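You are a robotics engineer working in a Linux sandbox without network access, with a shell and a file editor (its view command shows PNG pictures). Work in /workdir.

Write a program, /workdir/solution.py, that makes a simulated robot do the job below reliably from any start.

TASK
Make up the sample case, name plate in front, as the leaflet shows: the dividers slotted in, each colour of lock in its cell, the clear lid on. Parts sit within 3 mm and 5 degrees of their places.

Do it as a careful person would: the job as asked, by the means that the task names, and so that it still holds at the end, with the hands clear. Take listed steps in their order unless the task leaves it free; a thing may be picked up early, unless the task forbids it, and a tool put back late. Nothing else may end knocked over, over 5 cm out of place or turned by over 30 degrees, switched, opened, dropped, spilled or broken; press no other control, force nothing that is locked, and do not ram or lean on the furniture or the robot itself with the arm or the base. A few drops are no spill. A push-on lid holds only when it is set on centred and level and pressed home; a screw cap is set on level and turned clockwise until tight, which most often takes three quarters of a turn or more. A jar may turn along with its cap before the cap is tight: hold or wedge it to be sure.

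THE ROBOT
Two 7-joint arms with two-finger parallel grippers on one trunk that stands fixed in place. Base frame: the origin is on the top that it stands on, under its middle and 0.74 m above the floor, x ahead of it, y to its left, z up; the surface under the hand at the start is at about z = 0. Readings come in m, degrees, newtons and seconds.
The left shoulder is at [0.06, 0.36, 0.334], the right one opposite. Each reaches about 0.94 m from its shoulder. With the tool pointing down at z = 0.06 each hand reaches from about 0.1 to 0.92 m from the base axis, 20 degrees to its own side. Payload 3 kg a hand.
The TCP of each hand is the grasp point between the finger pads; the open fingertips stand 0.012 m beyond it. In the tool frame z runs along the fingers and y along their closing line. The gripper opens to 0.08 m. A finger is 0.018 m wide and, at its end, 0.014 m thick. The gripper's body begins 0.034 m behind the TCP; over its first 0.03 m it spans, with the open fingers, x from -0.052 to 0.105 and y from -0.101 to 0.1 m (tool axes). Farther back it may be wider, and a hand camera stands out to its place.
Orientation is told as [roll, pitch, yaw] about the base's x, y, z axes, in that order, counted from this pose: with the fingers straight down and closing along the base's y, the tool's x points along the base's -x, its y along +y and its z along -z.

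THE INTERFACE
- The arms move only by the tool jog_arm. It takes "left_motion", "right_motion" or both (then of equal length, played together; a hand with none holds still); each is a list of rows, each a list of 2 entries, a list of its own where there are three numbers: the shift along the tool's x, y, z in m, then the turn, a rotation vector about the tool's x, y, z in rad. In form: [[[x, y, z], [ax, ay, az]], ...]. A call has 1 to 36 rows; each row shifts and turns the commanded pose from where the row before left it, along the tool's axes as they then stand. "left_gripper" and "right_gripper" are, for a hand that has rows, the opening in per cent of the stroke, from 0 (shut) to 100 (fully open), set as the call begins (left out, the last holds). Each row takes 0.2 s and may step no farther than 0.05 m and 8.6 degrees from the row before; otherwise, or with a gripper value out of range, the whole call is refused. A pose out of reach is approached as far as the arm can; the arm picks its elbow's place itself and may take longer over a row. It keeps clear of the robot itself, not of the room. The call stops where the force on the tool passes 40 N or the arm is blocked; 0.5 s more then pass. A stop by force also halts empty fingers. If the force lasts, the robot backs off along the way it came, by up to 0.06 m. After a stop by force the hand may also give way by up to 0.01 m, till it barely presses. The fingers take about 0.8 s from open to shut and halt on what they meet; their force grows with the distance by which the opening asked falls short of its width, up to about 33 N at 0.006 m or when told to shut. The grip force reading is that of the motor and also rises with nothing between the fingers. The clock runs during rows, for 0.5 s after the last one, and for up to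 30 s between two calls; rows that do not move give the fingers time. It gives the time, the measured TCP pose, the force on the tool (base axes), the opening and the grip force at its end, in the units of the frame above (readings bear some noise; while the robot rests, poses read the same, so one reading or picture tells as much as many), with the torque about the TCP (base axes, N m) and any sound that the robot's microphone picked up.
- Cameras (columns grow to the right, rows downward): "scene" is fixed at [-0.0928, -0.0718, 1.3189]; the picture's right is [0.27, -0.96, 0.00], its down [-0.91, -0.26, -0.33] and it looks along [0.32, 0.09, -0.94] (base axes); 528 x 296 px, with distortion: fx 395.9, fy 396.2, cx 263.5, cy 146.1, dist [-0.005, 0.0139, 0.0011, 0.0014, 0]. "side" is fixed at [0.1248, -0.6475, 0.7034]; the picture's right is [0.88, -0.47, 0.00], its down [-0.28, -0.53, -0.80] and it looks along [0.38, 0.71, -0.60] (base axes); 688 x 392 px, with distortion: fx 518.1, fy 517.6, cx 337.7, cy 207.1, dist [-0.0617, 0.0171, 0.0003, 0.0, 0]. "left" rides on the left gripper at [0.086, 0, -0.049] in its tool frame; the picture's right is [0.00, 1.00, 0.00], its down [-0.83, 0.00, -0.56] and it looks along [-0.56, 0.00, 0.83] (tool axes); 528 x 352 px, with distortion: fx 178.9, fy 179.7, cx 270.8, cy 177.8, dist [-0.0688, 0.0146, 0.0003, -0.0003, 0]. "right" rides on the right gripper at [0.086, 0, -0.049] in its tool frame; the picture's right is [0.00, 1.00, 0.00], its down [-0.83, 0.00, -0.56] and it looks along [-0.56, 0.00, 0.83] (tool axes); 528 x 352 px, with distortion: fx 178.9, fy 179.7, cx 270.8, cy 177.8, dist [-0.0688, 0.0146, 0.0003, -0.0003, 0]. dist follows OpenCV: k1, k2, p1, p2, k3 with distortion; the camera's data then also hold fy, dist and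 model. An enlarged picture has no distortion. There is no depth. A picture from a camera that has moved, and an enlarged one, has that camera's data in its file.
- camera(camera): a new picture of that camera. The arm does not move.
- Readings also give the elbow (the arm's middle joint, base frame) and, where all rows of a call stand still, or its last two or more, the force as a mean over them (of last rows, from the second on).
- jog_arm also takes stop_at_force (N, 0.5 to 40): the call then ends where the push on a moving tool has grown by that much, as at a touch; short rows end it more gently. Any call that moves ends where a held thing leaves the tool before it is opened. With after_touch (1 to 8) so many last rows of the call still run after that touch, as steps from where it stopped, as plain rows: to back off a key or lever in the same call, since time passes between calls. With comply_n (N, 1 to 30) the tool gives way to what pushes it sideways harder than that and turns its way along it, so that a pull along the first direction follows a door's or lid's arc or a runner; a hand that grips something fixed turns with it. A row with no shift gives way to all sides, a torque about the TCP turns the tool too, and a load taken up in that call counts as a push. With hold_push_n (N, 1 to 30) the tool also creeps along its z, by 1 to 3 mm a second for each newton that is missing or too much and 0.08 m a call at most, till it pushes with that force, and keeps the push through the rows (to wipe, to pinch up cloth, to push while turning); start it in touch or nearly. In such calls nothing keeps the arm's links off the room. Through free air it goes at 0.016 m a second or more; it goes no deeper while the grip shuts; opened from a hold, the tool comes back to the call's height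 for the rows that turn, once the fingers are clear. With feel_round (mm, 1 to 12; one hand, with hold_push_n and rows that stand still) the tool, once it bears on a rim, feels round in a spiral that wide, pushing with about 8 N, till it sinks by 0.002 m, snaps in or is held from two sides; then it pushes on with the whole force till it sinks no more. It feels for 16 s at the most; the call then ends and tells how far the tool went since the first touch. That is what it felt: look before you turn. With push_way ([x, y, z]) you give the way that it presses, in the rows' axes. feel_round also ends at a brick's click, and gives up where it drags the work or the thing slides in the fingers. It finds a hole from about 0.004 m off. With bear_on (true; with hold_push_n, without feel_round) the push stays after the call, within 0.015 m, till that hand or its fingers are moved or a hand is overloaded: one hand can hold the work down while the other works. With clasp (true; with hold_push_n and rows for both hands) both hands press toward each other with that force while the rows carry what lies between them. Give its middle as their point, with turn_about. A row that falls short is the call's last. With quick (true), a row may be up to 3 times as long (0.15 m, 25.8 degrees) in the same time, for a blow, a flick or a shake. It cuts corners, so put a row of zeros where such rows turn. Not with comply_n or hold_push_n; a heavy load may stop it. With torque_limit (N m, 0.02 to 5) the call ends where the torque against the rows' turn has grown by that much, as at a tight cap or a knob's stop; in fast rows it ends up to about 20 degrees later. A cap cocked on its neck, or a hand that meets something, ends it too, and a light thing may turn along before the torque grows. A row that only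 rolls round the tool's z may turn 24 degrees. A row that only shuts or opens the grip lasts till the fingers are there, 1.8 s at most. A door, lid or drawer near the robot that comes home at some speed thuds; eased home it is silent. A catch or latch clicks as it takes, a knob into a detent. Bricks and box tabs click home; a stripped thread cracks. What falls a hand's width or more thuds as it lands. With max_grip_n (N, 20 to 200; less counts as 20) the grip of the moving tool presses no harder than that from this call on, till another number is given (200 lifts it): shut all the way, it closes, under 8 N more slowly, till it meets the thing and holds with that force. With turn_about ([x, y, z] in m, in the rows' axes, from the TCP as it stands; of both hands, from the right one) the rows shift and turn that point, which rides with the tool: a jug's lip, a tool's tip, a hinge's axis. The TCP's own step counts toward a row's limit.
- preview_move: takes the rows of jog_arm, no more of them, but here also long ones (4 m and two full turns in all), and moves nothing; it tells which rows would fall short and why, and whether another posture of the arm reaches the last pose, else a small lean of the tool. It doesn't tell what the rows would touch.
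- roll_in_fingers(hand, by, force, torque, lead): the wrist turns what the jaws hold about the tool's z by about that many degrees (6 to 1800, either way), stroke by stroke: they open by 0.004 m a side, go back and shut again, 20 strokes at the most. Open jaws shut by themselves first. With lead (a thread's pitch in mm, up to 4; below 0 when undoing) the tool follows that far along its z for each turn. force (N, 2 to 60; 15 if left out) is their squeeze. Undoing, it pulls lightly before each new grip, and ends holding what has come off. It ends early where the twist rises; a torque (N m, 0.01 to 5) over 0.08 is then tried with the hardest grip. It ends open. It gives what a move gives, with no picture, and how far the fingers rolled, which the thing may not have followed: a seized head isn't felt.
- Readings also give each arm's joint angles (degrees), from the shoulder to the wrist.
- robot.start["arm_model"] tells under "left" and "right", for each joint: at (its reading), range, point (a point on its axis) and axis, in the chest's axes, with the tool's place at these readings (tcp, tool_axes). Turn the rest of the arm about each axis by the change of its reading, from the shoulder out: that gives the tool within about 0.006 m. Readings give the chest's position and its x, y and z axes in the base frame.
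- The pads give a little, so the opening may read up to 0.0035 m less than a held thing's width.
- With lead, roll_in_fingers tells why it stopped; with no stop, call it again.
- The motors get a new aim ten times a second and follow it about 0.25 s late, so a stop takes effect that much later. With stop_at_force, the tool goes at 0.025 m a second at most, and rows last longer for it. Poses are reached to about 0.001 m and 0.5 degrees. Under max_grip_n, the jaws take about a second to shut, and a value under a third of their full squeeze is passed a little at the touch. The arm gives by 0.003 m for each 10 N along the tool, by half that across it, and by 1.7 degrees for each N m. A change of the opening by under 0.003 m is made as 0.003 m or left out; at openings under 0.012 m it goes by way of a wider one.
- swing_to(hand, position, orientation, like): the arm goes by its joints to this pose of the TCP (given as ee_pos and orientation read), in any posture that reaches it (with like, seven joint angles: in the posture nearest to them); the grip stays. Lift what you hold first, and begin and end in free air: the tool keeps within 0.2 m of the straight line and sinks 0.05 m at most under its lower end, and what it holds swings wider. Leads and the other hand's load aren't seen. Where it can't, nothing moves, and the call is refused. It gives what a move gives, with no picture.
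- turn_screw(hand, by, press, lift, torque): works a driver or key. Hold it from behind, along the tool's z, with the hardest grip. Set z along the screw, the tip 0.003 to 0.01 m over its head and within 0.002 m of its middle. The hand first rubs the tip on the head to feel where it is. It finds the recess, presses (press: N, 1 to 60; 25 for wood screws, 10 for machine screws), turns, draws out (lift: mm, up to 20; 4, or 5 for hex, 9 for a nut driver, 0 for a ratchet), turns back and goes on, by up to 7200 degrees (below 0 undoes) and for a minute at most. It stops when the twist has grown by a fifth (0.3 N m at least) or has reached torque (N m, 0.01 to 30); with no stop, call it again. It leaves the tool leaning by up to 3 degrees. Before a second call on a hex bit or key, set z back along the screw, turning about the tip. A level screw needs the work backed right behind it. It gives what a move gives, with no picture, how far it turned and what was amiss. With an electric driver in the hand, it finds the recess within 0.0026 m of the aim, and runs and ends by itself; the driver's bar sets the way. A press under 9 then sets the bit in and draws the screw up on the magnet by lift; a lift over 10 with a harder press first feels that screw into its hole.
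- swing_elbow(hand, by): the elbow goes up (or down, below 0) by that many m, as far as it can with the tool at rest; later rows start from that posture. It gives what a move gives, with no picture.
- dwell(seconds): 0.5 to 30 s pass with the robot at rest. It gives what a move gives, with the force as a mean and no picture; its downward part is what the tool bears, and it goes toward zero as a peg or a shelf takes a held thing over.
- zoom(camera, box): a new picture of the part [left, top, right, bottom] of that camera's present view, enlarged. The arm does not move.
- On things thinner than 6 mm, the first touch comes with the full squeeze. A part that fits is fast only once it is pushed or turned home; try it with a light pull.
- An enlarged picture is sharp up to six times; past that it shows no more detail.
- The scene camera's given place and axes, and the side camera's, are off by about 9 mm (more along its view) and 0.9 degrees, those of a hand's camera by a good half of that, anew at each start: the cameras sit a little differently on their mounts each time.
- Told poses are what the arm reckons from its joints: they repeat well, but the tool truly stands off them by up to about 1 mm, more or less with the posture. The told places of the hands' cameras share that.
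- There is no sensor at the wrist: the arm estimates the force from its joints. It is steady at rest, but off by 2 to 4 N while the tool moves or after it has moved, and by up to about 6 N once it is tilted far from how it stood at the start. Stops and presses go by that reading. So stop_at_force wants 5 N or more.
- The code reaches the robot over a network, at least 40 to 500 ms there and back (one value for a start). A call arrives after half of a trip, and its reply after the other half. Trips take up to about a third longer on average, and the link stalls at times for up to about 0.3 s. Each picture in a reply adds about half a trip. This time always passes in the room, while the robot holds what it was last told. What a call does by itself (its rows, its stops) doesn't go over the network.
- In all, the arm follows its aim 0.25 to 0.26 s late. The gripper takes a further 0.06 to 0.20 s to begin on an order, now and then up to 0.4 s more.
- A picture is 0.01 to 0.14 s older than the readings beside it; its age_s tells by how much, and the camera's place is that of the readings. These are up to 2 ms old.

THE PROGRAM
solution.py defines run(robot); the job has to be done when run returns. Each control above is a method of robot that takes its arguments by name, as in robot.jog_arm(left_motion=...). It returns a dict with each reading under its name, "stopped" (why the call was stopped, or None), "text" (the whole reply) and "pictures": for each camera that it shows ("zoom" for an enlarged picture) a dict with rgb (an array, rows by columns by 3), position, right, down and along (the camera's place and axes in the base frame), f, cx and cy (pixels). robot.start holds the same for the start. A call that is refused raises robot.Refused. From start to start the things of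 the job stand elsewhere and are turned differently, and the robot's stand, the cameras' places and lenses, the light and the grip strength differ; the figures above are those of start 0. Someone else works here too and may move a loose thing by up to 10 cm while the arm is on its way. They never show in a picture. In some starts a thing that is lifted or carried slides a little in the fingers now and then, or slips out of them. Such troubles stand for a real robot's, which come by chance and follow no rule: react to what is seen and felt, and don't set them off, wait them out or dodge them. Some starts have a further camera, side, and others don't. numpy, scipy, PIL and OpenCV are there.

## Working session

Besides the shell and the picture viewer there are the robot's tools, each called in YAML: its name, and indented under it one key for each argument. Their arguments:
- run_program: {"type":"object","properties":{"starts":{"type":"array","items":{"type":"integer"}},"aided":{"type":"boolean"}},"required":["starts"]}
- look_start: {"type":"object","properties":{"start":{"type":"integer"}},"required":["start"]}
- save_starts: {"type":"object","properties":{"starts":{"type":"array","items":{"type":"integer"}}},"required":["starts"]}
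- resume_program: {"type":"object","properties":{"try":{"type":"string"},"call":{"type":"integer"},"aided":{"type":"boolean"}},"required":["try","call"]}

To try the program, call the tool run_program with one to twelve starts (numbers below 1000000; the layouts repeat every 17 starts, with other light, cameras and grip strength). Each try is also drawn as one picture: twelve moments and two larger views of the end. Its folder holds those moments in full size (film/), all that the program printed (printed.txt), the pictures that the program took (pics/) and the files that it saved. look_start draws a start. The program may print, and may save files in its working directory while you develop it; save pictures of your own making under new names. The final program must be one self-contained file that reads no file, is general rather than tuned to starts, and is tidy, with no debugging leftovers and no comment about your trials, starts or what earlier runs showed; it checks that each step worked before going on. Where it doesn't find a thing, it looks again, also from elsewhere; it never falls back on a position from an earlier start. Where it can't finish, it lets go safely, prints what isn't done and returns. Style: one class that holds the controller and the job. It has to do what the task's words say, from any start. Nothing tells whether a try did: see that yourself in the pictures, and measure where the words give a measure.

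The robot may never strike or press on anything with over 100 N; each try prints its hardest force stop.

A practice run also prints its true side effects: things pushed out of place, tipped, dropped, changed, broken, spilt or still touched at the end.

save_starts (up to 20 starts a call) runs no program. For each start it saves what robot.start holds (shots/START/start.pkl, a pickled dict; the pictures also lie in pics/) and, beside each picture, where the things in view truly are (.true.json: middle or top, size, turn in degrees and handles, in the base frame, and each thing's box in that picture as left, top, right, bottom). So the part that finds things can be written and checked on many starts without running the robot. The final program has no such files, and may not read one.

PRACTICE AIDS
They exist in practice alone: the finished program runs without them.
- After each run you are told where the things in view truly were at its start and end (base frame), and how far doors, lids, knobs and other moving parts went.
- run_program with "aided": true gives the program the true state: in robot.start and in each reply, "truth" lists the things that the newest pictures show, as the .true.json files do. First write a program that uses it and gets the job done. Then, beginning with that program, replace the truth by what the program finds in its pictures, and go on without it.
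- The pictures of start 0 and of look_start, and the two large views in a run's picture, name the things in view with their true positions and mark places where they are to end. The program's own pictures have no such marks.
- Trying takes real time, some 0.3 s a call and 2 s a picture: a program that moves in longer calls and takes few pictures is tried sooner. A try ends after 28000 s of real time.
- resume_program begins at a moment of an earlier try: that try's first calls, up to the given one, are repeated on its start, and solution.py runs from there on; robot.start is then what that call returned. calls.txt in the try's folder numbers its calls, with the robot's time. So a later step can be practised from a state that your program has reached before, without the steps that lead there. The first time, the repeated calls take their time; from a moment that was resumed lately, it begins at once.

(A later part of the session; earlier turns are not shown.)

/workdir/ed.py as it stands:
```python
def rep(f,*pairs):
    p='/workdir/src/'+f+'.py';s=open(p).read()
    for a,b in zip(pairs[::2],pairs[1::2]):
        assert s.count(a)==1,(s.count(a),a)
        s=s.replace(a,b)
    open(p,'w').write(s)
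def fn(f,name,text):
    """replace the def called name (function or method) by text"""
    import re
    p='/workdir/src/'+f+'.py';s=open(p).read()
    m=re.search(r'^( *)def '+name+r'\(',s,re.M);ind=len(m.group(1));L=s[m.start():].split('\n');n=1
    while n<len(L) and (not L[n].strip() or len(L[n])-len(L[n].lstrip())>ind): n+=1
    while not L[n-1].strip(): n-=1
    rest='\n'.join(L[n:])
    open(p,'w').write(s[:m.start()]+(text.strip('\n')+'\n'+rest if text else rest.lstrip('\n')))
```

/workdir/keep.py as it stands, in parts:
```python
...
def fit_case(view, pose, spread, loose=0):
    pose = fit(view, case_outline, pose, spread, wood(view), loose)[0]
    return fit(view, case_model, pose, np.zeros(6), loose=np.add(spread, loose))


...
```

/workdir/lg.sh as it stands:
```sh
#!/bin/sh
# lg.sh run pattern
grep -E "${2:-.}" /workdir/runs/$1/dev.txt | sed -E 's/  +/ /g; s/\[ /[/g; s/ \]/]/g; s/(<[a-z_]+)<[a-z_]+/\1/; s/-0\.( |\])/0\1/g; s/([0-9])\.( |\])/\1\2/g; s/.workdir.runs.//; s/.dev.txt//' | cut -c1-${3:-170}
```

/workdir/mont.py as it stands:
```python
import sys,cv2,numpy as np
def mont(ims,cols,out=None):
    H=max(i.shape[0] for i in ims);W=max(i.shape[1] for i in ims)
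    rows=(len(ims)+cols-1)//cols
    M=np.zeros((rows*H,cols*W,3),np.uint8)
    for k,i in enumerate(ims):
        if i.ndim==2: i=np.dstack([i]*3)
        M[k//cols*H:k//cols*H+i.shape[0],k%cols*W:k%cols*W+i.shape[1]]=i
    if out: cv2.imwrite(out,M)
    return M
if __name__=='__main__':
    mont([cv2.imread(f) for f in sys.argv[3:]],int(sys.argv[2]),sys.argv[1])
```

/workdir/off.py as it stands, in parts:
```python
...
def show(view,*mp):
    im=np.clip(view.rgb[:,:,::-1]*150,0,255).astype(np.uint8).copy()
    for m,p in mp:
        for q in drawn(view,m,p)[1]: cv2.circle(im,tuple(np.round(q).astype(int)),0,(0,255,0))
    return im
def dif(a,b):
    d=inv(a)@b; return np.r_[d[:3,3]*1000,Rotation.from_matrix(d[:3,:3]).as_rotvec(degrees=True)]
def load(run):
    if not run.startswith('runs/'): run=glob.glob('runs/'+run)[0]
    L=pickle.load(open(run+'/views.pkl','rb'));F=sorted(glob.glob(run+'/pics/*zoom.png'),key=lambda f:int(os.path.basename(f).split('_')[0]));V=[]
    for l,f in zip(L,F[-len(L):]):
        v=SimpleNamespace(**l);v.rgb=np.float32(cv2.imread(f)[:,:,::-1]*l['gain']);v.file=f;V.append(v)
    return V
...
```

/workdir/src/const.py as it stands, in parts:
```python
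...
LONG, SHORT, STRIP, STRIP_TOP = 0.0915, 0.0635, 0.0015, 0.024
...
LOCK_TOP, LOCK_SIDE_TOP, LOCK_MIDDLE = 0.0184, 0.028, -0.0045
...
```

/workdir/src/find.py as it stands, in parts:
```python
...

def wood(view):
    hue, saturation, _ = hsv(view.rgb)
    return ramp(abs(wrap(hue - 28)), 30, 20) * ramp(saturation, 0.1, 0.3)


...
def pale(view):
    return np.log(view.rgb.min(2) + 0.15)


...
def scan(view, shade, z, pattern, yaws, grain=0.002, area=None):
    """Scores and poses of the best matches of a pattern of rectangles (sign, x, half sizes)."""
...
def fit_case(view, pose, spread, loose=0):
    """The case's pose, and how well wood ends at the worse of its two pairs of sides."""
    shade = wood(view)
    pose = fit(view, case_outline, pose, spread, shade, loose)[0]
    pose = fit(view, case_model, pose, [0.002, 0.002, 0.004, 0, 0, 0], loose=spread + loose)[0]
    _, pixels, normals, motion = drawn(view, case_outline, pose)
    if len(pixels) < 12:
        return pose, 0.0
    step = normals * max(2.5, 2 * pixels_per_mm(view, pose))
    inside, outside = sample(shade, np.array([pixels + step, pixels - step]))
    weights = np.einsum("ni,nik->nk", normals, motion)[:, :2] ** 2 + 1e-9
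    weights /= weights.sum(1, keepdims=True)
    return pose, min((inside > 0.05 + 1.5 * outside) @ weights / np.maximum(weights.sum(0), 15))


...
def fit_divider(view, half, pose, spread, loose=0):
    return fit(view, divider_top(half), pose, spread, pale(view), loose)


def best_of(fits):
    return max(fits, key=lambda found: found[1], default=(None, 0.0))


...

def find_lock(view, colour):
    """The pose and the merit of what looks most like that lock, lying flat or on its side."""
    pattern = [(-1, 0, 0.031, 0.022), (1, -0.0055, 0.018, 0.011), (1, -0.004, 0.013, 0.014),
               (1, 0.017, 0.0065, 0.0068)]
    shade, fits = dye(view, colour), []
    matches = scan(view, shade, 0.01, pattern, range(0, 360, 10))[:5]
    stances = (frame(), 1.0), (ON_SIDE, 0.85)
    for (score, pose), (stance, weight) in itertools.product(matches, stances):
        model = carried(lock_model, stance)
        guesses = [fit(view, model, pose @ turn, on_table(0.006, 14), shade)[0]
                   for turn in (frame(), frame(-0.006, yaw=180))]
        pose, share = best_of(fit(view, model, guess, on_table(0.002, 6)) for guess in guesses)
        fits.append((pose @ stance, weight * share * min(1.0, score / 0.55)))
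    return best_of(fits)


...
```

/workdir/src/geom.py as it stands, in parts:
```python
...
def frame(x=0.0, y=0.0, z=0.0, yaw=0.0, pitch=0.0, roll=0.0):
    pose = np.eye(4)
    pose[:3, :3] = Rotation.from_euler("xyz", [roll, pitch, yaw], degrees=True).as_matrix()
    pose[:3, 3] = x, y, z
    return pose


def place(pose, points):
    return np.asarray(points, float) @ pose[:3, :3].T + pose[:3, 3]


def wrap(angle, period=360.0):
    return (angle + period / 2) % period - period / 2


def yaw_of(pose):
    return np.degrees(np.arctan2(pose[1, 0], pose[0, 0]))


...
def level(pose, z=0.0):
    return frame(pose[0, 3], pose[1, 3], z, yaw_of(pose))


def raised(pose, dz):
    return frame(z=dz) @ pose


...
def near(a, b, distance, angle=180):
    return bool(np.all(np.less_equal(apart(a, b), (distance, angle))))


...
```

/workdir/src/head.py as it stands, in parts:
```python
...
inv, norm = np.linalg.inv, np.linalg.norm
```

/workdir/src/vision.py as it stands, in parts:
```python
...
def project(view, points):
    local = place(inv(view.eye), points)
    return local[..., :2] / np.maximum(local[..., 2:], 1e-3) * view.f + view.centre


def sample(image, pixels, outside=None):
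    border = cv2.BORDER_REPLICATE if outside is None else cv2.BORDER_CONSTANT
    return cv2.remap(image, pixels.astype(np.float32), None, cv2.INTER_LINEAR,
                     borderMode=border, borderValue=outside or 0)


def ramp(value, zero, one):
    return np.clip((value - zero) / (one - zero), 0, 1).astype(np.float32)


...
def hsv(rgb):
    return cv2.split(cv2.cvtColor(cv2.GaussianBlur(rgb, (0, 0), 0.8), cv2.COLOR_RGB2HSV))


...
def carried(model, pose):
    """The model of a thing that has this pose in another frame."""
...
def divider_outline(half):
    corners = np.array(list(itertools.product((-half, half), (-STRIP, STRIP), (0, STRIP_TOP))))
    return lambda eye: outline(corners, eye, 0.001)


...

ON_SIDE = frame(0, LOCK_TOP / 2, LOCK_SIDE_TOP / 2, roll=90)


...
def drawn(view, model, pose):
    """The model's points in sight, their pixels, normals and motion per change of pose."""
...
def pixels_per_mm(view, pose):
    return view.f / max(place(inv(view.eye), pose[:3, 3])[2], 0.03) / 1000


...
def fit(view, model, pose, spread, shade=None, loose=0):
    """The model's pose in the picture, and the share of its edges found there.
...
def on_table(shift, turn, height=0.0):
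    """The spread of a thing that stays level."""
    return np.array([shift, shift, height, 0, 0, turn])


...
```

run_program:
  starts: [96,83,82,90]
  aided: true

```text
start 96: the program ran to its end; ended at 268 s after 99 calls; force stops 0; side effects: none; picture: runs/040_start96/film.png
truly, at the start (base frame, m): sample case middle [0.283, -0.036, 0.019], turned -89.0 degrees; long divider middle [0.457, 0.275, 0.017], turned -113.0 degrees; short divider middle [0.369, 0.312, 0.017], turned -113.0 degrees; short divider middle [0.398, 0.3, 0.017], turned -113.0 degrees; short divider middle [0.428, 0.287, 0.017], turned -113.0 degrees; red sample lock middle [0.501, 0.03, 0.009], turned -89.0 degrees; orange sample lock middle [0.401, -0.019, 0.009], turned -94.0 degrees; yellow sample lock middle [0.503, -0.091, 0.009], turned -87.0 degrees; green sample lock middle [0.432, 0.124, 0.009], turned -69.0 degrees; blue sample lock middle [0.413, -0.119, 0.009], turned 144.0 degrees; purple sample lock middle [0.498, -0.149, 0.009], turned -92.0 degrees; white sample lock middle [0.432, 0.059, 0.009], turned -107.0 degrees; black sample lock middle [0.503, 0.095, 0.009], turned -96.0 degrees; clear case lid middle [0.225, 0.221, 0.012], turned -95.0 degrees; divider holder middle [0.413, 0.293, 0.007], turned -113.0 degrees; sample leaflet middle [0.639, 0.11, 0.133], turned -90.0 degrees
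truly, at the end (base frame, m): sample case middle [0.283, -0.036, 0.019], turned -89.0 degrees; long divider middle [0.284, -0.037, 0.018], turned -89.0 degrees; short divider middle [0.304, 0.134, 0.004], turned -160.0 degrees; short divider middle [0.353, 0.188, 0.004], turned -121.0 degrees; short divider middle [0.386, 0.194, 0.007], turned -128.0 degrees; red sample lock middle [0.501, 0.03, 0.009], turned -89.0 degrees; orange sample lock middle [0.401, -0.019, 0.009], turned -94.0 degrees; yellow sample lock middle [0.503, -0.091, 0.009], turned -87.0 degrees; green sample lock middle [0.432, 0.124, 0.009], turned -69.0 degrees; blue sample lock middle [0.413, -0.119, 0.009], turned 144.0 degrees; purple sample lock middle [0.498, -0.149, 0.009], turned -92.0 degrees; white sample lock middle [0.432, 0.059, 0.009], turned -107.0 degrees; black sample lock middle [0.503, 0.095, 0.009], turned -96.0 degrees; clear case lid middle [0.225, 0.221, 0.012], turned -95.0 degrees; divider holder middle [0.414, 0.293, 0.007], turned -114.0 degrees; sample leaflet middle [0.639, 0.11, 0.133], turned -90.0 degrees
long divider [0.284, -0.037, 0.018] -89.0 0 [0.006, 0.03]
short divider [0.304, 0.134, 0.004] -160.0 90 [0.0, 0.008]
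short divider [0.353, 0.188, 0.004] -121.0 91 [0.0, 0.008]
short divider [0.386, 0.194, 0.007] -128.0 78 [0.002, 0.011]

start 83: the program ran to its end; ended at 310 s after 125 calls; force stops 0; side effects: none; picture: runs/040_start83/film.png
truly, at the start (base frame, m): sample case middle [0.295, 0.008, 0.019], turned -88.0 degrees; long divider middle [0.497, 0.321, 0.017], turned -87.0 degrees; short divider middle [0.401, 0.316, 0.017], turned -87.0 degrees; short divider middle [0.433, 0.318, 0.017], turned -87.0 degrees; short divider middle [0.465, 0.32, 0.017], turned -87.0 degrees; red sample lock middle [0.5, 0.081, 0.009], turned -86.0 degrees; orange sample lock middle [0.425, 0.018, 0.009], turned -84.0 degrees; yellow sample lock middle [0.503, -0.041, 0.009], turned -87.0 degrees; green sample lock middle [0.403, 0.191, 0.009], turned -85.0 degrees; blue sample lock middle [0.424, -0.061, 0.009], turned 32.0 degrees; purple sample lock middle [0.495, 0.009, 0.009], turned -103.0 degrees; white sample lock middle [0.428, 0.1, 0.009], turned -73.0 degrees; black sample lock middle [0.498, 0.186, 0.009], turned -97.0 degrees; clear case lid middle [0.268, 0.303, 0.012], turned -112.0 degrees; lock leaflet middle [0.639, -0.32, 0.133], turned -90.0 degrees; sample leaflet middle [0.639, 0.16, 0.133], turned -90.0 degrees
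truly, at the end (base frame, m): sample case middle [0.295, 0.008, 0.019], turned -88.0 degrees; long divider middle [0.331, 0.058, 0.028], turned -93.0 degrees; short divider middle [0.312, 0.105, 0.041], turned -63.0 degrees; short divider middle [0.348, 0.161, 0.002], turned -30.0 degrees; short divider middle [0.408, 0.234, 0.015], turned -49.0 degrees; red sample lock middle [0.5, 0.081, 0.009], turned -86.0 degrees; orange sample lock middle [0.425, 0.018, 0.009], turned -84.0 degrees; yellow sample lock middle [0.503, -0.041, 0.009], turned -87.0 degrees; green sample lock middle [0.404, 0.191, 0.009], turned -85.0 degrees; blue sample lock middle [0.424, -0.061, 0.009], turned 32.0 degrees; purple sample lock middle [0.495, 0.009, 0.009], turned -103.0 degrees; white sample lock middle [0.428, 0.1, 0.009], turned -73.0 degrees; black sample lock middle [0.498, 0.186, 0.009], turned -97.0 degrees; clear case lid middle [0.268, 0.303, 0.012], turned -112.0 degrees; large spring middle [0.43, -0.183, 0.021], turned -90.0 degrees; large housing middle [0.275, -0.17, 0.018], turned -76.0 degrees
long divider [0.331, 0.058, 0.028] -93.0 90 [0.006, 0.051]
short divider [0.312, 0.105, 0.041] -63.0 102 [0.029, 0.054]
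short divider [0.348, 0.161, 0.002] -30.0 90 [0.0, 0.003]
short divider [0.408, 0.234, 0.015] -49.0 3 [0.0, 0.029]

start 82: the program ran to its end; ended at 305 s after 114 calls; force stops 0; side effects: none; picture: runs/040_start82/film.png
truly, at the start (base frame, m): sample case middle [0.251, 0.063, 0.019], turned -95.0 degrees; long divider middle [0.492, 0.324, 0.017], turned -103.0 degrees; short divider middle [0.398, 0.345, 0.017], turned -103.0 degrees; short divider middle [0.429, 0.338, 0.017], turned -103.0 degrees; short divider middle [0.46, 0.331, 0.017], turned -103.0 degrees; red sample lock middle [0.502, 0.078, 0.009], turned -90.0 degrees; orange sample lock middle [0.316, -0.086, 0.009], turned -87.0 degrees; yellow sample lock middle [0.416, 0.019, 0.009], turned -75.0 degrees; green sample lock middle [0.425, 0.142, 0.009], turned -104.0 degrees; blue sample lock middle [0.418, -0.114, 0.009], turned -71.0 degrees; purple sample lock middle [0.498, -0.044, 0.009], turned -92.0 degrees; white sample lock middle [0.421, 0.077, 0.009], turned -85.0 degrees; black sample lock middle [0.414, 0.22, 0.009], turned -118.0 degrees; clear case lid middle [0.274, 0.334, 0.012], turned 103.0 degrees; lock leaflet middle [0.639, -0.32, 0.133], turned -90.0 degrees; large plunger middle [0.49, -0.273, 0.023], turned -90.0 degrees
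truly, at the end (base frame, m): sample case middle [0.251, 0.063, 0.019], turned -95.0 degrees; long divider middle [0.241, 0.071, 0.024], turned 91.0 degrees; short divider middle [0.308, 0.205, 0.002], turned -160.0 degrees; short divider middle [0.336, 0.204, 0.005], turned -145.0 degrees; short divider middle [0.394, 0.262, 0.018], turned -121.0 degrees; red sample lock middle [0.502, 0.078, 0.009], turned -90.0 degrees; orange sample lock middle [0.316, -0.086, 0.009], turned -87.0 degrees; yellow sample lock middle [0.416, 0.019, 0.009], turned -75.0 degrees; green sample lock middle [0.425, 0.142, 0.009], turned -104.0 degrees; blue sample lock middle [0.418, -0.114, 0.009], turned -71.0 degrees; purple sample lock middle [0.498, -0.044, 0.009], turned -92.0 degrees; white sample lock middle [0.421, 0.077, 0.009], turned -85.0 degrees; black sample lock middle [0.417, 0.219, 0.009], turned -121.0 degrees; clear case lid middle [0.274, 0.334, 0.012], turned 103.0 degrees; large spring middle [0.43, -0.183, 0.021], turned -90.0 degrees; large housing middle [0.275, -0.17, 0.018], turned -76.0 degrees
long divider [0.241, 0.071, 0.024] 91.0 91 [0.006, 0.041]
short divider [0.308, 0.205, 0.002] -160.0 90 [0.0, 0.003]
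short divider [0.336, 0.204, 0.005] -145.0 90 [0.003, 0.006]
short divider [0.394, 0.262, 0.018] -121.0 1 [0.005, 0.031]

start 90: the program ran to its end; ended at 401 s after 172 calls; force stops 0; side effects: none; picture: runs/040_start90/film.png
truly, at the start (base frame, m): sample case middle [0.265, -0.131, 0.019], turned -77.0 degrees; long divider middle [0.493, 0.192, 0.017], turned -82.0 degrees; short divider middle [0.398, 0.179, 0.017], turned -82.0 degrees; short divider middle [0.43, 0.183, 0.017], turned -82.0 degrees; short divider middle [0.462, 0.187, 0.017], turned -82.0 degrees; red sample lock middle [0.472, 0.07, 0.009], turned -90.0 degrees; orange sample lock middle [0.424, -0.116, 0.009], turned -94.0 degrees; yellow sample lock middle [0.503, -0.191, 0.009], turned -87.0 degrees; green sample lock middle [0.408, 0.056, 0.009], turned -87.0 degrees; blue sample lock middle [0.423, -0.199, 0.009], turned -59.0 degrees; purple sample lock middle [0.502, -0.084, 0.009], turned -91.0 degrees; white sample lock middle [0.431, -0.019, 0.009], turned -77.0 degrees; black sample lock middle [0.503, -0.005, 0.009], turned -96.0 degrees; clear case lid middle [0.258, 0.135, 0.012], turned -118.0 degrees; large spring middle [0.43, -0.333, 0.021], turned -90.0 degrees; large spring middle [0.43, -0.379, 0.021], turned -90.0 degrees
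truly, at the end (base frame, m): sample case middle [0.265, -0.131, 0.019], turned -77.0 degrees; long divider middle [0.282, -0.103, 0.025], turned -73.0 degrees; short divider middle [0.307, 0.021, 0.003], turned -29.0 degrees; short divider middle [0.346, 0.043, 0.003], turned -25.0 degrees; short divider middle [0.408, 0.115, 0.016], turned -62.0 degrees; red sample lock middle [0.472, 0.07, 0.009], turned -90.0 degrees; orange sample lock middle [0.424, -0.116, 0.009], turned -94.0 degrees; yellow sample lock middle [0.503, -0.191, 0.009], turned -87.0 degrees; green sample lock middle [0.408, 0.056, 0.009], turned -87.0 degrees; blue sample lock middle [0.423, -0.199, 0.009], turned -59.0 degrees; purple sample lock middle [0.502, -0.084, 0.009], turned -91.0 degrees; white sample lock middle [0.431, -0.019, 0.009], turned -77.0 degrees; black sample lock middle [0.503, -0.005, 0.009], turned -96.0 degrees; clear case lid middle [0.258, 0.135, 0.012], turned -118.0 degrees; large housing middle [0.275, -0.32, 0.018], turned -76.0 degrees; large spring middle [0.43, -0.333, 0.021], turned -90.0 degrees
cal: the case is not where it was
cal: the case is not where it was
cal: the case is not where it was
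cal: the case is not where it was
long divider [0.282, -0.103, 0.025] -73.0 89 [0.006, 0.044]
short divider [0.307, 0.021, 0.003] -29.0 90 [0.0, 0.007]
short divider [0.346, 0.043, 0.003] -25.0 90 [0.0, 0.006]
short divider [0.408, 0.115, 0.016] -62.0 3 [0.0, 0.031]
```

```bash
cd /workdir && for s in 96 83 82; do ./lg.sh 040_start$s 'mount' 120; done; ./lg.sh 040_start90 'mount|calib|TROU' 130 | tail -32; python3 - <<'E'
from off import *
mont([show(load(f'040_start{s}')[k]) for s,ks in ((96,(-3,-1)),(83,(-4,-2,-1)),(82,(-4,-2)),(90,(-4,-2))) for k in ks],3,'v/a.png')
E
```

```text
[5 t34] solve_mount 0.45
[5 t34] mount left [-5.6 -1.4 3.2 -0.7 0.3 0.4] [284.1 -35.8 0 0 0 1]
[11 t74] solve_mount 1.49
[11 t74] mount right [1.9 -0.9 7.9 -0.9 -0.6 0.8] [283.4 -37.1 0 0 0 0.8]
[5 t29] solve_mount 0.66
[5 t29] mount left [-2.7 0.6 1.3 0.5 -0.2 0.1] [295.3 8.3 0 0 0 1.4]
[11 t66] solve_mount 0.39
[11 t66] mount right [2.8 -4.2 -5.6 -0.9 0.7 -0.1] [295.7 8.3 0 0 0 1.6]
[5 t35] solve_mount 0.46
[5 t35] mount left [1.9 0.4 -8 0.3 0.1 -0.1] [251.8 62.3 0 0 0 -5.2]
[11 t76] solve_mount 0.44
[11 t76] mount right [-1.2 1.7 -5.4 -0.3 0.1 1.1] [251.5 62.2 0 0 0 -5.2]
[7 t43] fit calibrate<calibrate_hand le case [-0.4 -0.4 -0.1 0.5 -0.1 0.2] 0.90 err [4 5.1 5.2] -0.2 tilt 0
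[8 t46] fit calibrate<calibrate_hand le case [-0.1 0.3 -0.5 -0.2 -0.4 -0.2] 0.85 err [4.5 5.4 5.1] -0.2 tilt 0
[9 t50] fit calibrate<calibrate_hand le case [-0.2 0 -0.5 -0.1 0.3 -0.1] 0.87 err [4.2 -3.6 5.2] -0.2 tilt 0
[10 t55] fit calibrate<calibrate_hand le case [-0.4 0.4 -0.2 -0.2 0.1 0] 0.78 err [-4.3 -4 5.2] -0.3 tilt 0
[11 t58] fit calibrate<calibrate_hand le case [-2.9 -0.5 -1.3 -0.6 -0.3 0.1] 0.76 err [-4.7 -3.7 5.1] -0.2 tilt 0
[11 t58] TROUBLE the case is not where it was left 
[13 t72] fit calibrate<calibrate_hand le case [-0.4 -0.5 -0.2 0.5 -0.1 0.1] 0.89 err [4.1 4.9 5.2] -0.3 tilt 0
[14 t75] fit calibrate<calibrate_hand le case [-0.1 0.3 -0.5 -0.2 -0.4 -0.2] 0.88 err [4.6 5.3 5] -0.2 tilt 0
[15 t80] fit calibrate<calibrate_hand le case [-0.2 -0.1 -0.6 -0.1 0.2 -0.1] 0.88 err [4.1 -3.7 5.2] -0.2 tilt 0
[16 t84] fit calibrate<calibrate_hand le case [-0.4 0.5 -0.2 -0.3 0 -0.1] 0.82 err [-4.4 -3.5 5.4] -0.3 tilt 0
[17 t88] fit calibrate<calibrate_hand le case [-3 -0.4 -1.3 -0.6 -0.2 0] 0.78 err [-4.7 -3.9 4.8] -0.2 tilt 0
[17 t88] TROUBLE the case is not where it was left 
[19 t102] fit calibrate<calibrate_hand le case [-0.4 -0.5 -0.2 0.5 -0.1 0.2] 0.87 err [3.9 4.9 5.2] -0.2 tilt 0
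[20 t105] fit calibrate<calibrate_hand le case [-0.1 0.3 -0.6 -0.3 -0.4 -0.2] 0.84 err [4.5 5.4 4.9] -0.2 tilt 0
[21 t110] fit calibrate<calibrate_hand le case [-0.3 0 -0.6 -0.1 0.3 0] 0.88 err [4.1 -3.6 5] -0.2 tilt 0
[22 t114] fit calibrate<calibrate_hand le case [-0.4 0.4 -0.2 -0.2 0 -0.1] 0.84 err [-4.2 -3.5 5.4] -0.3 tilt 0
[23 t117] fit calibrate<calibrate_hand le case [-2.8 -0.4 -1.2 -0.5 -0.2 0] 0.75 err [-5.1 -3.8 4.8] -0.2 tilt 0
[23 t117] TROUBLE the case is not where it was left 
[25 t132] fit calibrate<calibrate_hand le case [-0.4 -0.5 -0.1 0.5 -0.1 0.2] 0.89 err [3.8 5.3 5.2] -0.2 tilt 0
[26 t134] fit calibrate<calibrate_hand le case [-0.2 0.3 -0.5 -0.3 -0.3 -0.2] 0.90 err [4.6 5.2 4.8] -0.2 tilt 0
[27 t139] fit calibrate<calibrate_hand le case [-0.3 0 -0.6 -0.1 0.3 0] 0.87 err [4.1 -3.9 5.1] -0.2 tilt 0
[28 t143] fit calibrate<calibrate_hand le case [-0.3 0.5 -0.2 -0.3 0 0] 0.84 err [-4.3 -3.5 5.4] -0.3 tilt 0
[29 t146] fit calibrate<calibrate_hand le case [-1.7 -0.2 -0.7 -0.3 0 -0.2] 0.80 err [-5 -3.8 5.1] -0.2 tilt 0
[29 t146] solve_mount 0.5
[29 t146] mount left [-4.8 -9.2 1.4 -0.5 0.4 -0.2] [264.8 -130.3 0 0 0 13.2]
[31 t167] fit calibrate<calibrate_hand le case [-0.4 -0.3 -0.1 0.4 -0.2 0.1] 0.90 err [-5.5 -3.1 -1.3] -0.3 tilt 0
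[32 t171] fit calibrate<calibrate_hand le case [-0.1 0.2 -0.3 -0.2 0.2 0] 0.96 err [-2.4 -4.6 -1.3] -0.2 tilt 0
[33 t176] fit calibrate<calibrate_hand le case [-0.4 -0.1 -0.3 0.1 -0.1 -0.2] 0.87 err [5.1 -2 -1.3] -0.3 tilt 0
[34 t180] fit calibrate<calibrate_hand le case [0.4 0 -0.2 0.1 0.3 0] 0.91 err [2.3 5.9 -1.5] -0.2 tilt 0
[35 t184] fit calibrate<calibrate_hand le case [0.3 -0.2 -0.2 0.2 0 -0.1] 0.96 err [4.4 3 -1.4] -0.2 tilt 0
[35 t184] solve_mount 0.4
[35 t184] mount right [0.7 4.3 2 -0.3 0.3 -0.3] [264.8 -130.8 0 0 0 13.2]
```

View /workdir/v/a.png

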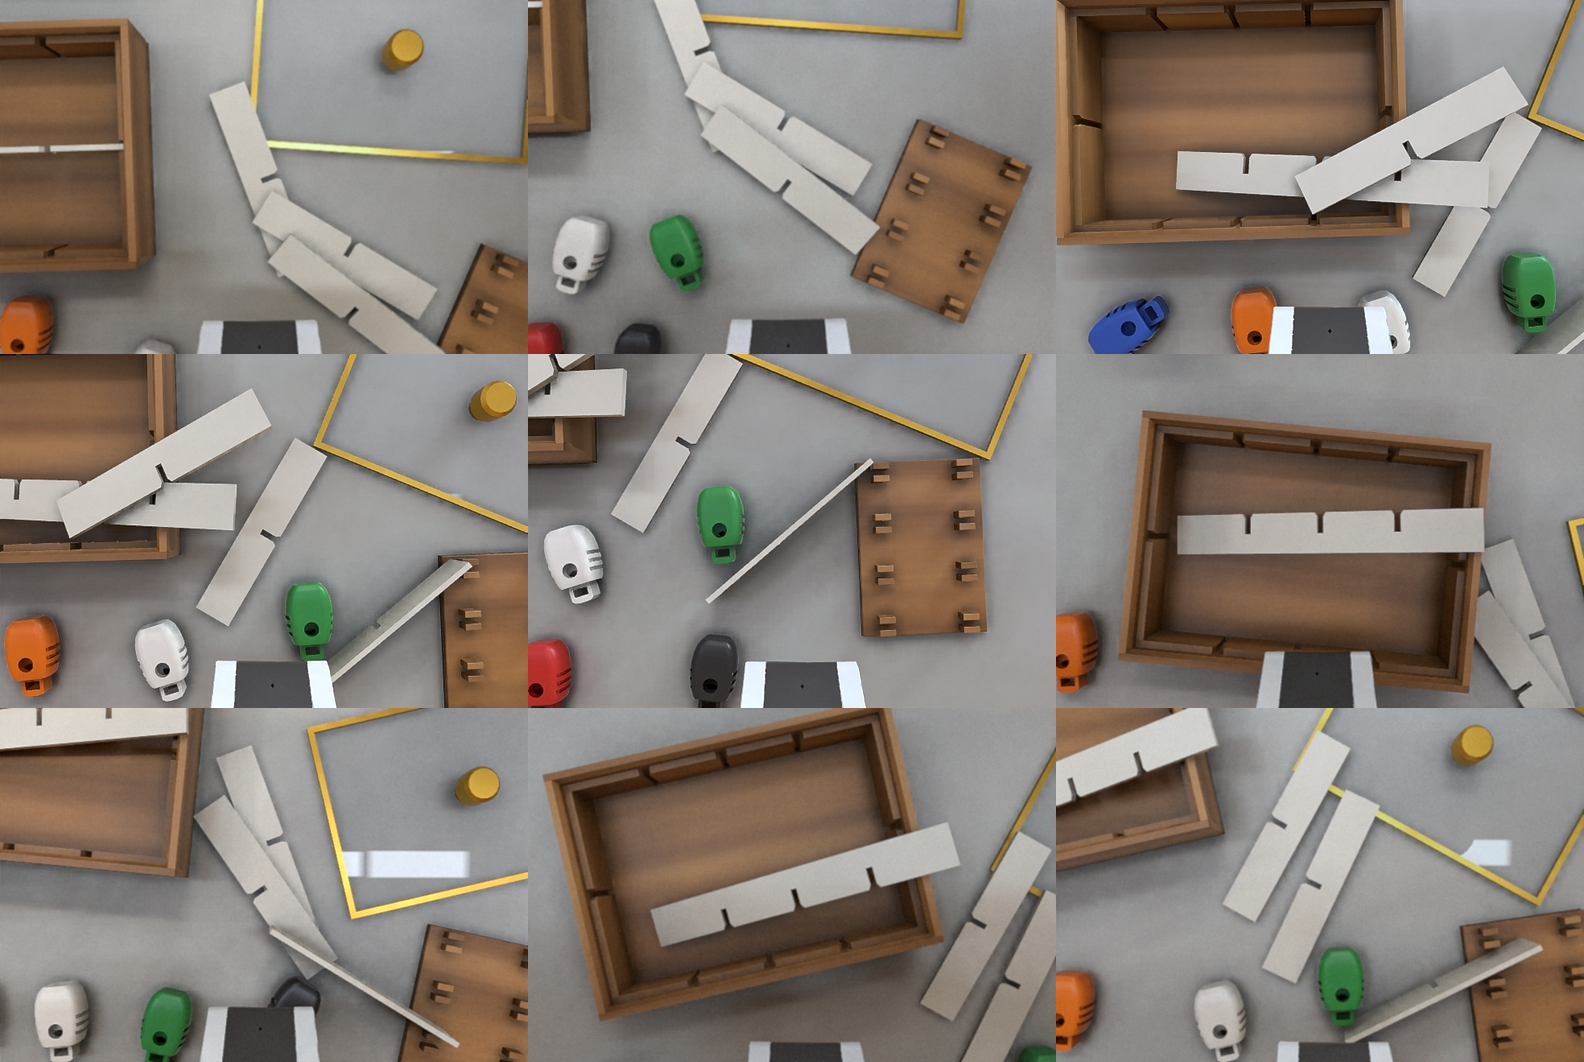

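```bash
cd /workdir && ./lg.sh 040_start96 'calib' 130; python3 off.py 040_start90 10 11 040_start96 7 8 10 11
```

```text
[1 t17] fit calibrate<calibrate_hand le case [-0.2 -0.3 -0.3 0.2 -0.1 0.1] 0.96 err [-1.5 4.9 2.5] 0.2 tilt 0
[2 t20] fit calibrate<calibrate_hand le case [-0.2 0.4 -0.4 -0.2 -0.1 -0.2] 0.93 err [-1.9 5 1.7] 0.2 tilt 0
[3 t26] fit calibrate<calibrate_hand le case [-0.1 0.3 -0.4 -0.1 0 0] 0.97 err [5.8 2.8 2] 0.2 tilt 0
[4 t31] fit calibrate<calibrate_hand le case [-0.6 0.2 -0.2 -0.1 0.3 0] 0.92 err [3.7 -4.5 2.3] 0.2 tilt 0
[5 t34] fit calibrate<calibrate_hand le case [-0.5 -0.2 -0.4 0 0 0] 0.88 err [4.1 -4.2 1.4] 0.2 tilt 0
[7 t58] fit calibrate<calibrate_hand le case [-0.3 -0.4 -0.4 0.2 -0.1 0.1] 0.91 err [-4.7 -0.7 5.4] 0.9 tilt 0
[8 t61] fit calibrate<calibrate_hand le case [-0.4 0.4 -0.4 -0.3 -0.1 -0.1] 0.87 err [-7.3 -0.8 5.3] 0.9 tilt 0
[9 t66] fit calibrate<calibrate_hand le case [-0.1 -0.5 -0.4 -0.1 0.1 0] 0.92 err [0.2 -7 4.8] 0.8 tilt 0
[10 t71] fit calibrate<calibrate_hand le case [-0.4 0.4 -0.3 -0.2 0.2 0.1] 0.85 err [5.6 -1.1 4.8] 0.9 tilt 0
[11 t74] fit calibrate<calibrate_hand le case [-0.2 -0.2 -0.3 0.1 -0.1 0] 0.90 err [7.6 -1.2 5.6] 0.9 tilt 0
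```

View /workdir/v/a.png

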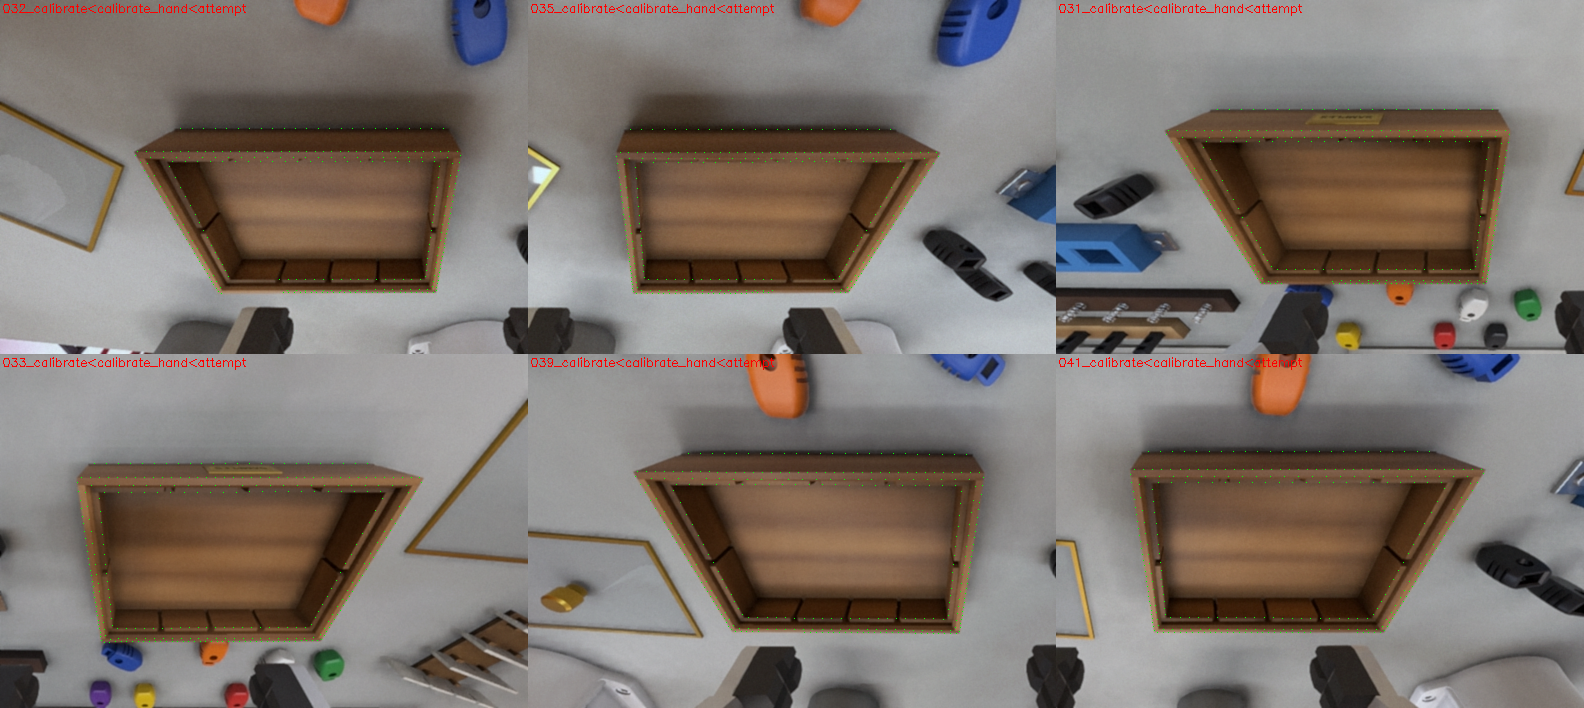

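```bash
cd /workdir && cat > t42.py <<'E'
from off import *
rng=np.random.default_rng(0)
def shares(view,pose):
    hue,sat,_=hsv(view.rgb);H=ramp(abs(wrap(hue-28)),30,20);o=[]
    _, pixels, normals, motion = drawn(view, case_outline, pose)
    if len(pixels)<12: return [0]*3
    step = normals * max(2.5, 2 * pixels_per_mm(view, pose))
    weights = np.einsum("ni,nik->nk", normals, motion)[:, :2] ** 2 + 1e-9
    weights /= weights.sum(1, keepdims=True)
    for top,a,b in ((.3,.05,1.5),(.7,.02,1.5),(.7,.03,1.4)):
        inside, outside = sample(H*ramp(sat,.1,top), np.array([pixels + step, pixels - step]))
        o.append(min((inside > a + b * outside) @ weights / np.maximum(weights.sum(0), 15)))
    return o
T=[];F=[]
for run in sorted(glob.glob('runs/028_*')+glob.glob('runs/031_*')+glob.glob('runs/036_*')+glob.glob('runs/040_*')):
    for i,v in enumerate(load(run)):
        if v.fits and v.fits[0][0]=='sample case':
            p=v.fits[0][2];t=[t for t in v.truth if t['name']=='sample case']
            if not t or norm(p[:2,3]-t[0]['centre'][:2])>.012: continue
            T.append((shares(v,p),run[5:],i,v.tag[:25]))
            if rng.uniform()<.2:
                a=rng.uniform(0,360);q=level(p)@frame(*frame(yaw=a)[:2,0]*rng.uniform(.012,.1),yaw=rng.uniform(-8,8)*(rng.uniform()<.5))
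                q=fit_case(v,q,on_table(.008,3),on_table(0,0,.002))[0]
                if not near(p,q,.004,2): F.append((shares(v,q),run[5:],i,v.tag[:25],dif(p,q)[[0,1,5]]))
for k in range(3):
    print(k,len(T),np.sort([t[0][k] for t in T])[[0,1,2,3,5,10,20,50]],len(F),np.sort([t[0][k] for t in F])[::-1][:8])
for t in sorted(T,key=lambda t:t[0][1])[:6]+sorted(F,key=lambda t:-t[0][1])[:5]: print(np.array(t[0]),*t[1:])
E
timeout 560 python3 t42.py
```

```text
0 1293 [0.48 0.48 0.48 0.49 0.52 0.61 0.65 0.78] 270 [0.84 0.84 0.84 0.82 0.75 0.71 0.67 0.48]
1 1293 [0.59 0.6  0.62 0.63 0.64 0.65 0.75 0.85] 270 [0.84 0.84 0.84 0.84 0.83 0.78 0.71 0.68]
2 1293 [0.6  0.6  0.62 0.63 0.64 0.65 0.76 0.86] 270 [0.84 0.84 0.84 0.83 0.83 0.78 0.71 0.68]
[0.59 0.59 0.6 ] 028_start71 42 hover_at_case<lay_lock<at
[0.6 0.6 0.6] 028_start75 34 hover_at_case<lay_lock<at
[0.6  0.62 0.62] 031_start88 40 hover_at_case<lay_lock<at
[0.63 0.63 0.63] 031_start88 87 look_down<inspect<top_vie
[0.63 0.63 0.63] 031_start88 103 look_down<inspect<top_vie
[0.64 0.64 0.64] 031_start88 85 look_down<inspect<top_vie
[0.84 0.84 0.84] 028_start61 91 look_down<inspect<top_vie [ -0.02 -56.18   0.01]
[0.84 0.84 0.84] 031_start81 68 look_down<inspect<top_vie [76.85  0.03 -0.  ]
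[0.67 0.84 0.83] 031_start80 91 look_down<inspect<top_vie [ 0.01 58.54 -0.02]
[0.84 0.84 0.84] 028_start61 89 look_down<inspect<top_vie [  0.03 -60.22   0.02]
[0.82 0.83 0.83] 036_start90 98 look_down<inspect<top_vie [  0.01 -58.35   0.01]
```

```bash
cd /workdir && python3 - <<'E'
from ed import *
rep('find','''def wood(view):
    hue, saturation, _ = hsv(view.rgb)
    return ramp(abs(wrap(hue - 28)), 30, 20) * ramp(saturation, 0.1, 0.3)''','''def wood(view, deep=0.3):
    hue, saturation, _ = hsv(view.rgb)
    return ramp(abs(wrap(hue - 28)), 30, 20) * ramp(saturation, 0.1, deep)''',
'''    shade = wood(view)
    pose = fit(view, case_outline, pose, spread, shade, loose)[0]''','''    pose = fit(view, case_outline, pose, spread, wood(view), loose)[0]''',
'inside, outside = sample(shade, np','inside, outside = sample(wood(view, 0.7), np',
'''def find_lock(view, colour):''','''def pale_strips(view, half, breadth, heights):
    """Poses at which a pale strip of those half sizes shows, at any of the heights."""
    pattern = [(-1, 0, half + 0.008, breadth + 0.008), (1, 0, half, breadth)]
    shade = ramp(view.rgb.min(2), 0.9, 1.2)
    return [raised(pose, z) for z in heights
            for _, pose in scan(view, shade, z, pattern, range(0, 180, 2))[:3]]


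def find_standing_divider(view, half):
    return best_of(fit_divider(view, half, raised(top, -STRIP_TOP), on_table(0.008, 2, 0.014))
                   for top in pale_strips(view, half, STRIP, (STRIP_TOP, 0.05)))


def find_lying_divider(view, half):
    """The pose of a divider that lies on its face, told by its notch, and its merit."""
    model, fits = carried(divider_outline(half), LYING), []
    x, y = np.meshgrid(np.linspace(-0.008, 0.008, 33), np.linspace(0.003, 0.009, 7))
    for guess, pitch in itertools.product(pale_strips(view, half, 0.012, (0.003, 0.03)), (0, 12, -12)):
        pose, share = fit(view, model, guess @ frame(pitch=pitch), on_table(0.012, 2, 0.014),
                          pale(view), [0, 0, 0, 2, 6, 0])
        for way in (pose, pose @ frame(yaw=180)):
            notch = place(way, np.dstack([x, y * (-1 if half == LONG else 1), 0 * x + 2 * STRIP]))
            profile = sample(pale(view), project(view, notch)).mean(0)
            fits.append((way @ LYING, share * np.tanh((np.median(profile) - profile.min()) / 0.1)))
    return best_of(fits)


def find_lock(view, colour):''')
rep('vision','''ON_SIDE = frame(0, LOCK_TOP / 2, LOCK_SIDE_TOP / 2, roll=90)
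''','''# How a divider lies on its face, and how a lock stands on its side.
LYING = frame(0, STRIP_TOP / 2, STRIP, roll=90)
ON_SIDE = frame(0, LOCK_TOP / 2, LOCK_SIDE_TOP / 2, roll=90)
''')
E
cat > t43.py <<'E'
from off import *
for s in (96,83,82,90):
    V=load(f'040_start{s}')
    for k in range(-5,0):
        v=V[k];T=[t for t in v.truth if t['name'].endswith('divider')]
        v.area=(v.eye[:2,3],.2 if k==-5 else .012);t0=time.time()
        for half in (LONG,SHORT):
            for f in (find_lying_divider,find_standing_divider):
                p,q=f(v,half)
                if q<.3: continue
                c=place(p,(0,0,.012));t=min(T,key=lambda t:norm(t['centre']-c))
                print(s,k,'LS'[half==SHORT],f.__name__[5:8],round(q,2),t['name'][0],t['tilt'],(c-t['centre'])*1000,round(wrap(yaw_of(p)-t['yaw'],180),1),np.round(np.ptp(place(p,[(half,0,0),(-half,0,0)])[:,2])*1000),t['foot_top_z'])
print(time.time()-t0)
E
python3 t43.py
```

```text
96 -5 L lyi 0.49 s 90 [25.73  7.01 -2.61] 0.6 24.0 [0.0, 0.008]
96 -5 L sta 0.97 l 0 [-0.93 -2.79  2.78] -0.1 0.0 [0.006, 0.03]
96 -5 S lyi 0.98 s 78 [ 0.4  -1.31 -5.31] 0.0 6.0 [0.002, 0.011]
96 -5 S sta 1.0 l 0 [-1.52 18.02  1.01] 0.0 0.0 [0.006, 0.03]
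96 -4 L sta 0.9 l 0 [-0.06  1.17  6.09] 0.0 0.0 [0.006, 0.03]
96 -4 S sta 0.99 l 0 [-0.46 21.91 14.52] 0.0 0.0 [0.006, 0.03]
96 -3 L lyi 0.51 s 90 [4.4  0.23 3.86] -0.0 9.0 [0.0, 0.008]
96 -3 S lyi 0.75 s 90 [ 0.66 -1.22  2.23] -0.2 14.0 [0.0, 0.008]
96 -3 S sta 0.85 s 90 [  3.44 -11.28  -6.41] 0.2 0.0 [0.0, 0.008]
96 -2 L sta 0.6 s 91 [-16.68  -9.2   -6.43] -0.5 0.0 [0.0, 0.008]
96 -2 S lyi 0.79 s 91 [-0.05 -2.13  0.65] -0.4 5.0 [0.0, 0.008]
96 -2 S sta 0.87 s 91 [-9.83  1.9  -5.87] -0.5 0.0 [0.0, 0.008]
96 -1 L lyi 0.67 s 78 [ 1.12 -0.2  -1.21] 0.0 8.0 [0.002, 0.011]
96 -1 L sta 0.63 s 78 [  5.21 -11.8   -9.51] -0.2 0.0 [0.002, 0.011]
96 -1 S lyi 0.98 s 78 [-0.55 -2.22  0.58] 0.0 5.0 [0.002, 0.011]
96 -1 S sta 0.96 s 78 [  8.22  -8.13 -11.17] -0.2 0.0 [0.002, 0.011]
83 -5 L lyi 0.77 l 90 [-0.14  2.82  7.76] -0.1 34.0 [0.006, 0.051]
83 -5 L sta 0.82 s 3 [ 10.59 -22.73  10.24] -1.3 0.0 [0.0, 0.029]
83 -5 S lyi 0.98 s 102 [-0.55 -0.67 -1.57] 0.5 6.0 [0.029, 0.054]
83 -5 S sta 1.0 s 3 [-0.35 -3.02  1.03] -1.4 0.0 [0.0, 0.029]
83 -4 L lyi 0.83 l 90 [-0.24 -1.57  1.09] -0.0 43.0 [0.006, 0.051]
83 -4 L sta 0.84 l 90 [10.89  9.13 -6.63] -0.7 0.0 [0.006, 0.051]
83 -4 S lyi 0.37 l 90 [ -1.43 -24.43  -2.43] -0.1 26.0 [0.006, 0.051]
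83 -4 S sta 0.83 l 90 [  9.16 -19.31  -7.97] -0.8 0.0 [0.006, 0.051]
83 -3 L lyi 0.66 s 102 [ 2.37 -5.3  -1.75] 0.3 20.0 [0.029, 0.054]
83 -3 L sta 0.63 s 102 [-10.85  -5.95 -43.  ] 0.6 0.0 [0.029, 0.054]
83 -3 S lyi 0.96 s 102 [-0.12 -0.37 -0.82] 0.3 13.0 [0.029, 0.054]
83 -3 S sta 0.98 s 102 [-10.55  -3.37 -14.01] 0.6 0.0 [0.029, 0.054]
83 -2 L lyi 0.66 s 90 [ 5.83 -4.06  0.94] -0.4 2.0 [0.0, 0.003]
83 -2 L sta 0.55 s 90 [ 3.49  7.29 22.97] -0.4 0.0 [0.0, 0.003]
83 -2 S lyi 0.98 s 90 [ 0.28 -0.79 -0.22] -0.4 1.0 [0.0, 0.003]
83 -2 S sta 0.85 s 90 [8.76 5.46 4.37] -0.4 0.0 [0.0, 0.003]
83 -1 L sta 0.6 s 3 [ 3.44 -5.51 12.69] -0.5 0.0 [0.0, 0.029]
83 -1 S sta 1.0 s 3 [-0.04 -1.33 -0.57] -0.5 0.0 [0.0, 0.029]
82 -5 L lyi 1.0 l 91 [ 0.87 -0.88  2.  ] 0.0 33.0 [0.006, 0.041]
82 -5 L sta 0.69 s 1 [-20.05 -36.89  19.12] -0.3 0.0 [0.005, 0.031]
82 -5 S lyi 0.7 s 90 [-1.3   2.48 -9.06] 1.6 8.0 [0.0, 0.003]
82 -5 S sta 0.98 s 1 [ 0.52  0.46 -1.6 ] -0.2 0.0 [0.005, 0.031]
82 -4 L lyi 0.97 l 91 [ 0.82 -1.67  1.81] 0.2 38.0 [0.006, 0.041]
82 -4 L sta 0.91 l 91 [ 11.57   5.67 -13.32] -0.4 0.0 [0.006, 0.041]
82 -4 S lyi 0.8 l 91 [ 0.84 -3.66  2.86] 0.2 21.0 [0.006, 0.041]
82 -4 S sta 0.9 l 91 [ 9.24 17.94 25.81] -0.4 0.0 [0.006, 0.041]
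82 -3 L lyi 0.52 s 90 [-1.45 -0.39 -9.52] 0.8 44.0 [0.0, 0.003]
82 -3 L sta 0.63 s 90 [-1.5  10.05 -1.25] 0.3 0.0 [0.0, 0.003]
82 -3 S lyi 0.67 s 90 [ 0.84  0.4  -7.21] 0.8 24.0 [0.0, 0.003]
82 -3 S sta 0.88 s 90 [ 4.86 11.61 19.15] 0.3 0.0 [0.0, 0.003]
82 -2 L sta 0.49 s 90 [-2.99 18.71 19.28] -14.5 0.0 [0.003, 0.006]
82 -2 S lyi 0.94 s 90 [1.19 0.25 0.26] 0.1 1.0 [0.003, 0.006]
82 -2 S sta 0.85 s 90 [-8.13  5.83  7.16] 0.1 0.0 [0.003, 0.006]
82 -1 L sta 0.65 s 1 [-1.63 -4.05 21.09] -0.3 0.0 [0.005, 0.031]
82 -1 S sta 1.0 s 1 [ 0.8  -0.48  0.04] -0.3 0.0 [0.005, 0.031]
90 -5 L lyi 1.0 l 89 [1.03 2.4  6.24] -0.9 39.0 [0.006, 0.044]
90 -5 L sta 0.69 s 3 [ 3.18 -7.17  0.53] -1.1 0.0 [0.0, 0.031]
90 -5 S lyi 1.0 s 90 [-0.53 -0.52  0.39] 0.3 2.0 [0.0, 0.007]
90 -5 S sta 1.0 s 3 [-0.08  0.16 -0.86] -1.3 0.0 [0.0, 0.031]
90 -4 L lyi 0.97 l 89 [ 0.9  -1.47  3.17] -0.3 44.0 [0.006, 0.044]
90 -4 L sta 0.52 l 89 [-11.95   3.95 -12.14] -0.3 0.0 [0.006, 0.044]
90 -4 S lyi 0.8 l 89 [-0.49  2.69  7.2 ] -0.4 25.0 [0.006, 0.044]
90 -4 S sta 0.5 l 89 [-14.55  14.42  26.15] -0.3 0.0 [0.006, 0.044]
90 -3 L lyi 0.68 s 90 [-1.95  1.    3.37] 0.1 0.0 [0.0, 0.007]
90 -3 L sta 0.59 s 90 [10.38  5.28  2.27] 0.1 0.0 [0.0, 0.007]
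90 -3 S lyi 0.99 s 90 [ 0.57 -0.34  1.81] 0.4 8.0 [0.0, 0.007]
90 -3 S sta 0.88 s 90 [ 6.18  8.07 -2.42] 0.1 0.0 [0.0, 0.007]
90 -2 L lyi 0.65 s 90 [-1.54  0.81  4.11] 0.1 7.0 [0.0, 0.006]
90 -2 L sta 0.34 s 90 [-18.1   -2.53  21.35] 0.1 0.0 [0.0, 0.006]
90 -2 S lyi 0.99 s 90 [0.24 0.1  1.58] 0.1 8.0 [0.0, 0.006]
90 -2 S sta 0.5 s 90 [  2.4  -12.01  23.58] 0.1 0.0 [0.0, 0.006]
90 -1 L sta 0.63 s 3 [  2.59  -3.42 -12.45] -0.5 0.0 [0.0, 0.031]
90 -1 S sta 1.0 s 3 [-0.06  0.37 -0.26] -0.5 0.0 [0.0, 0.031]
2.543339967727661
```

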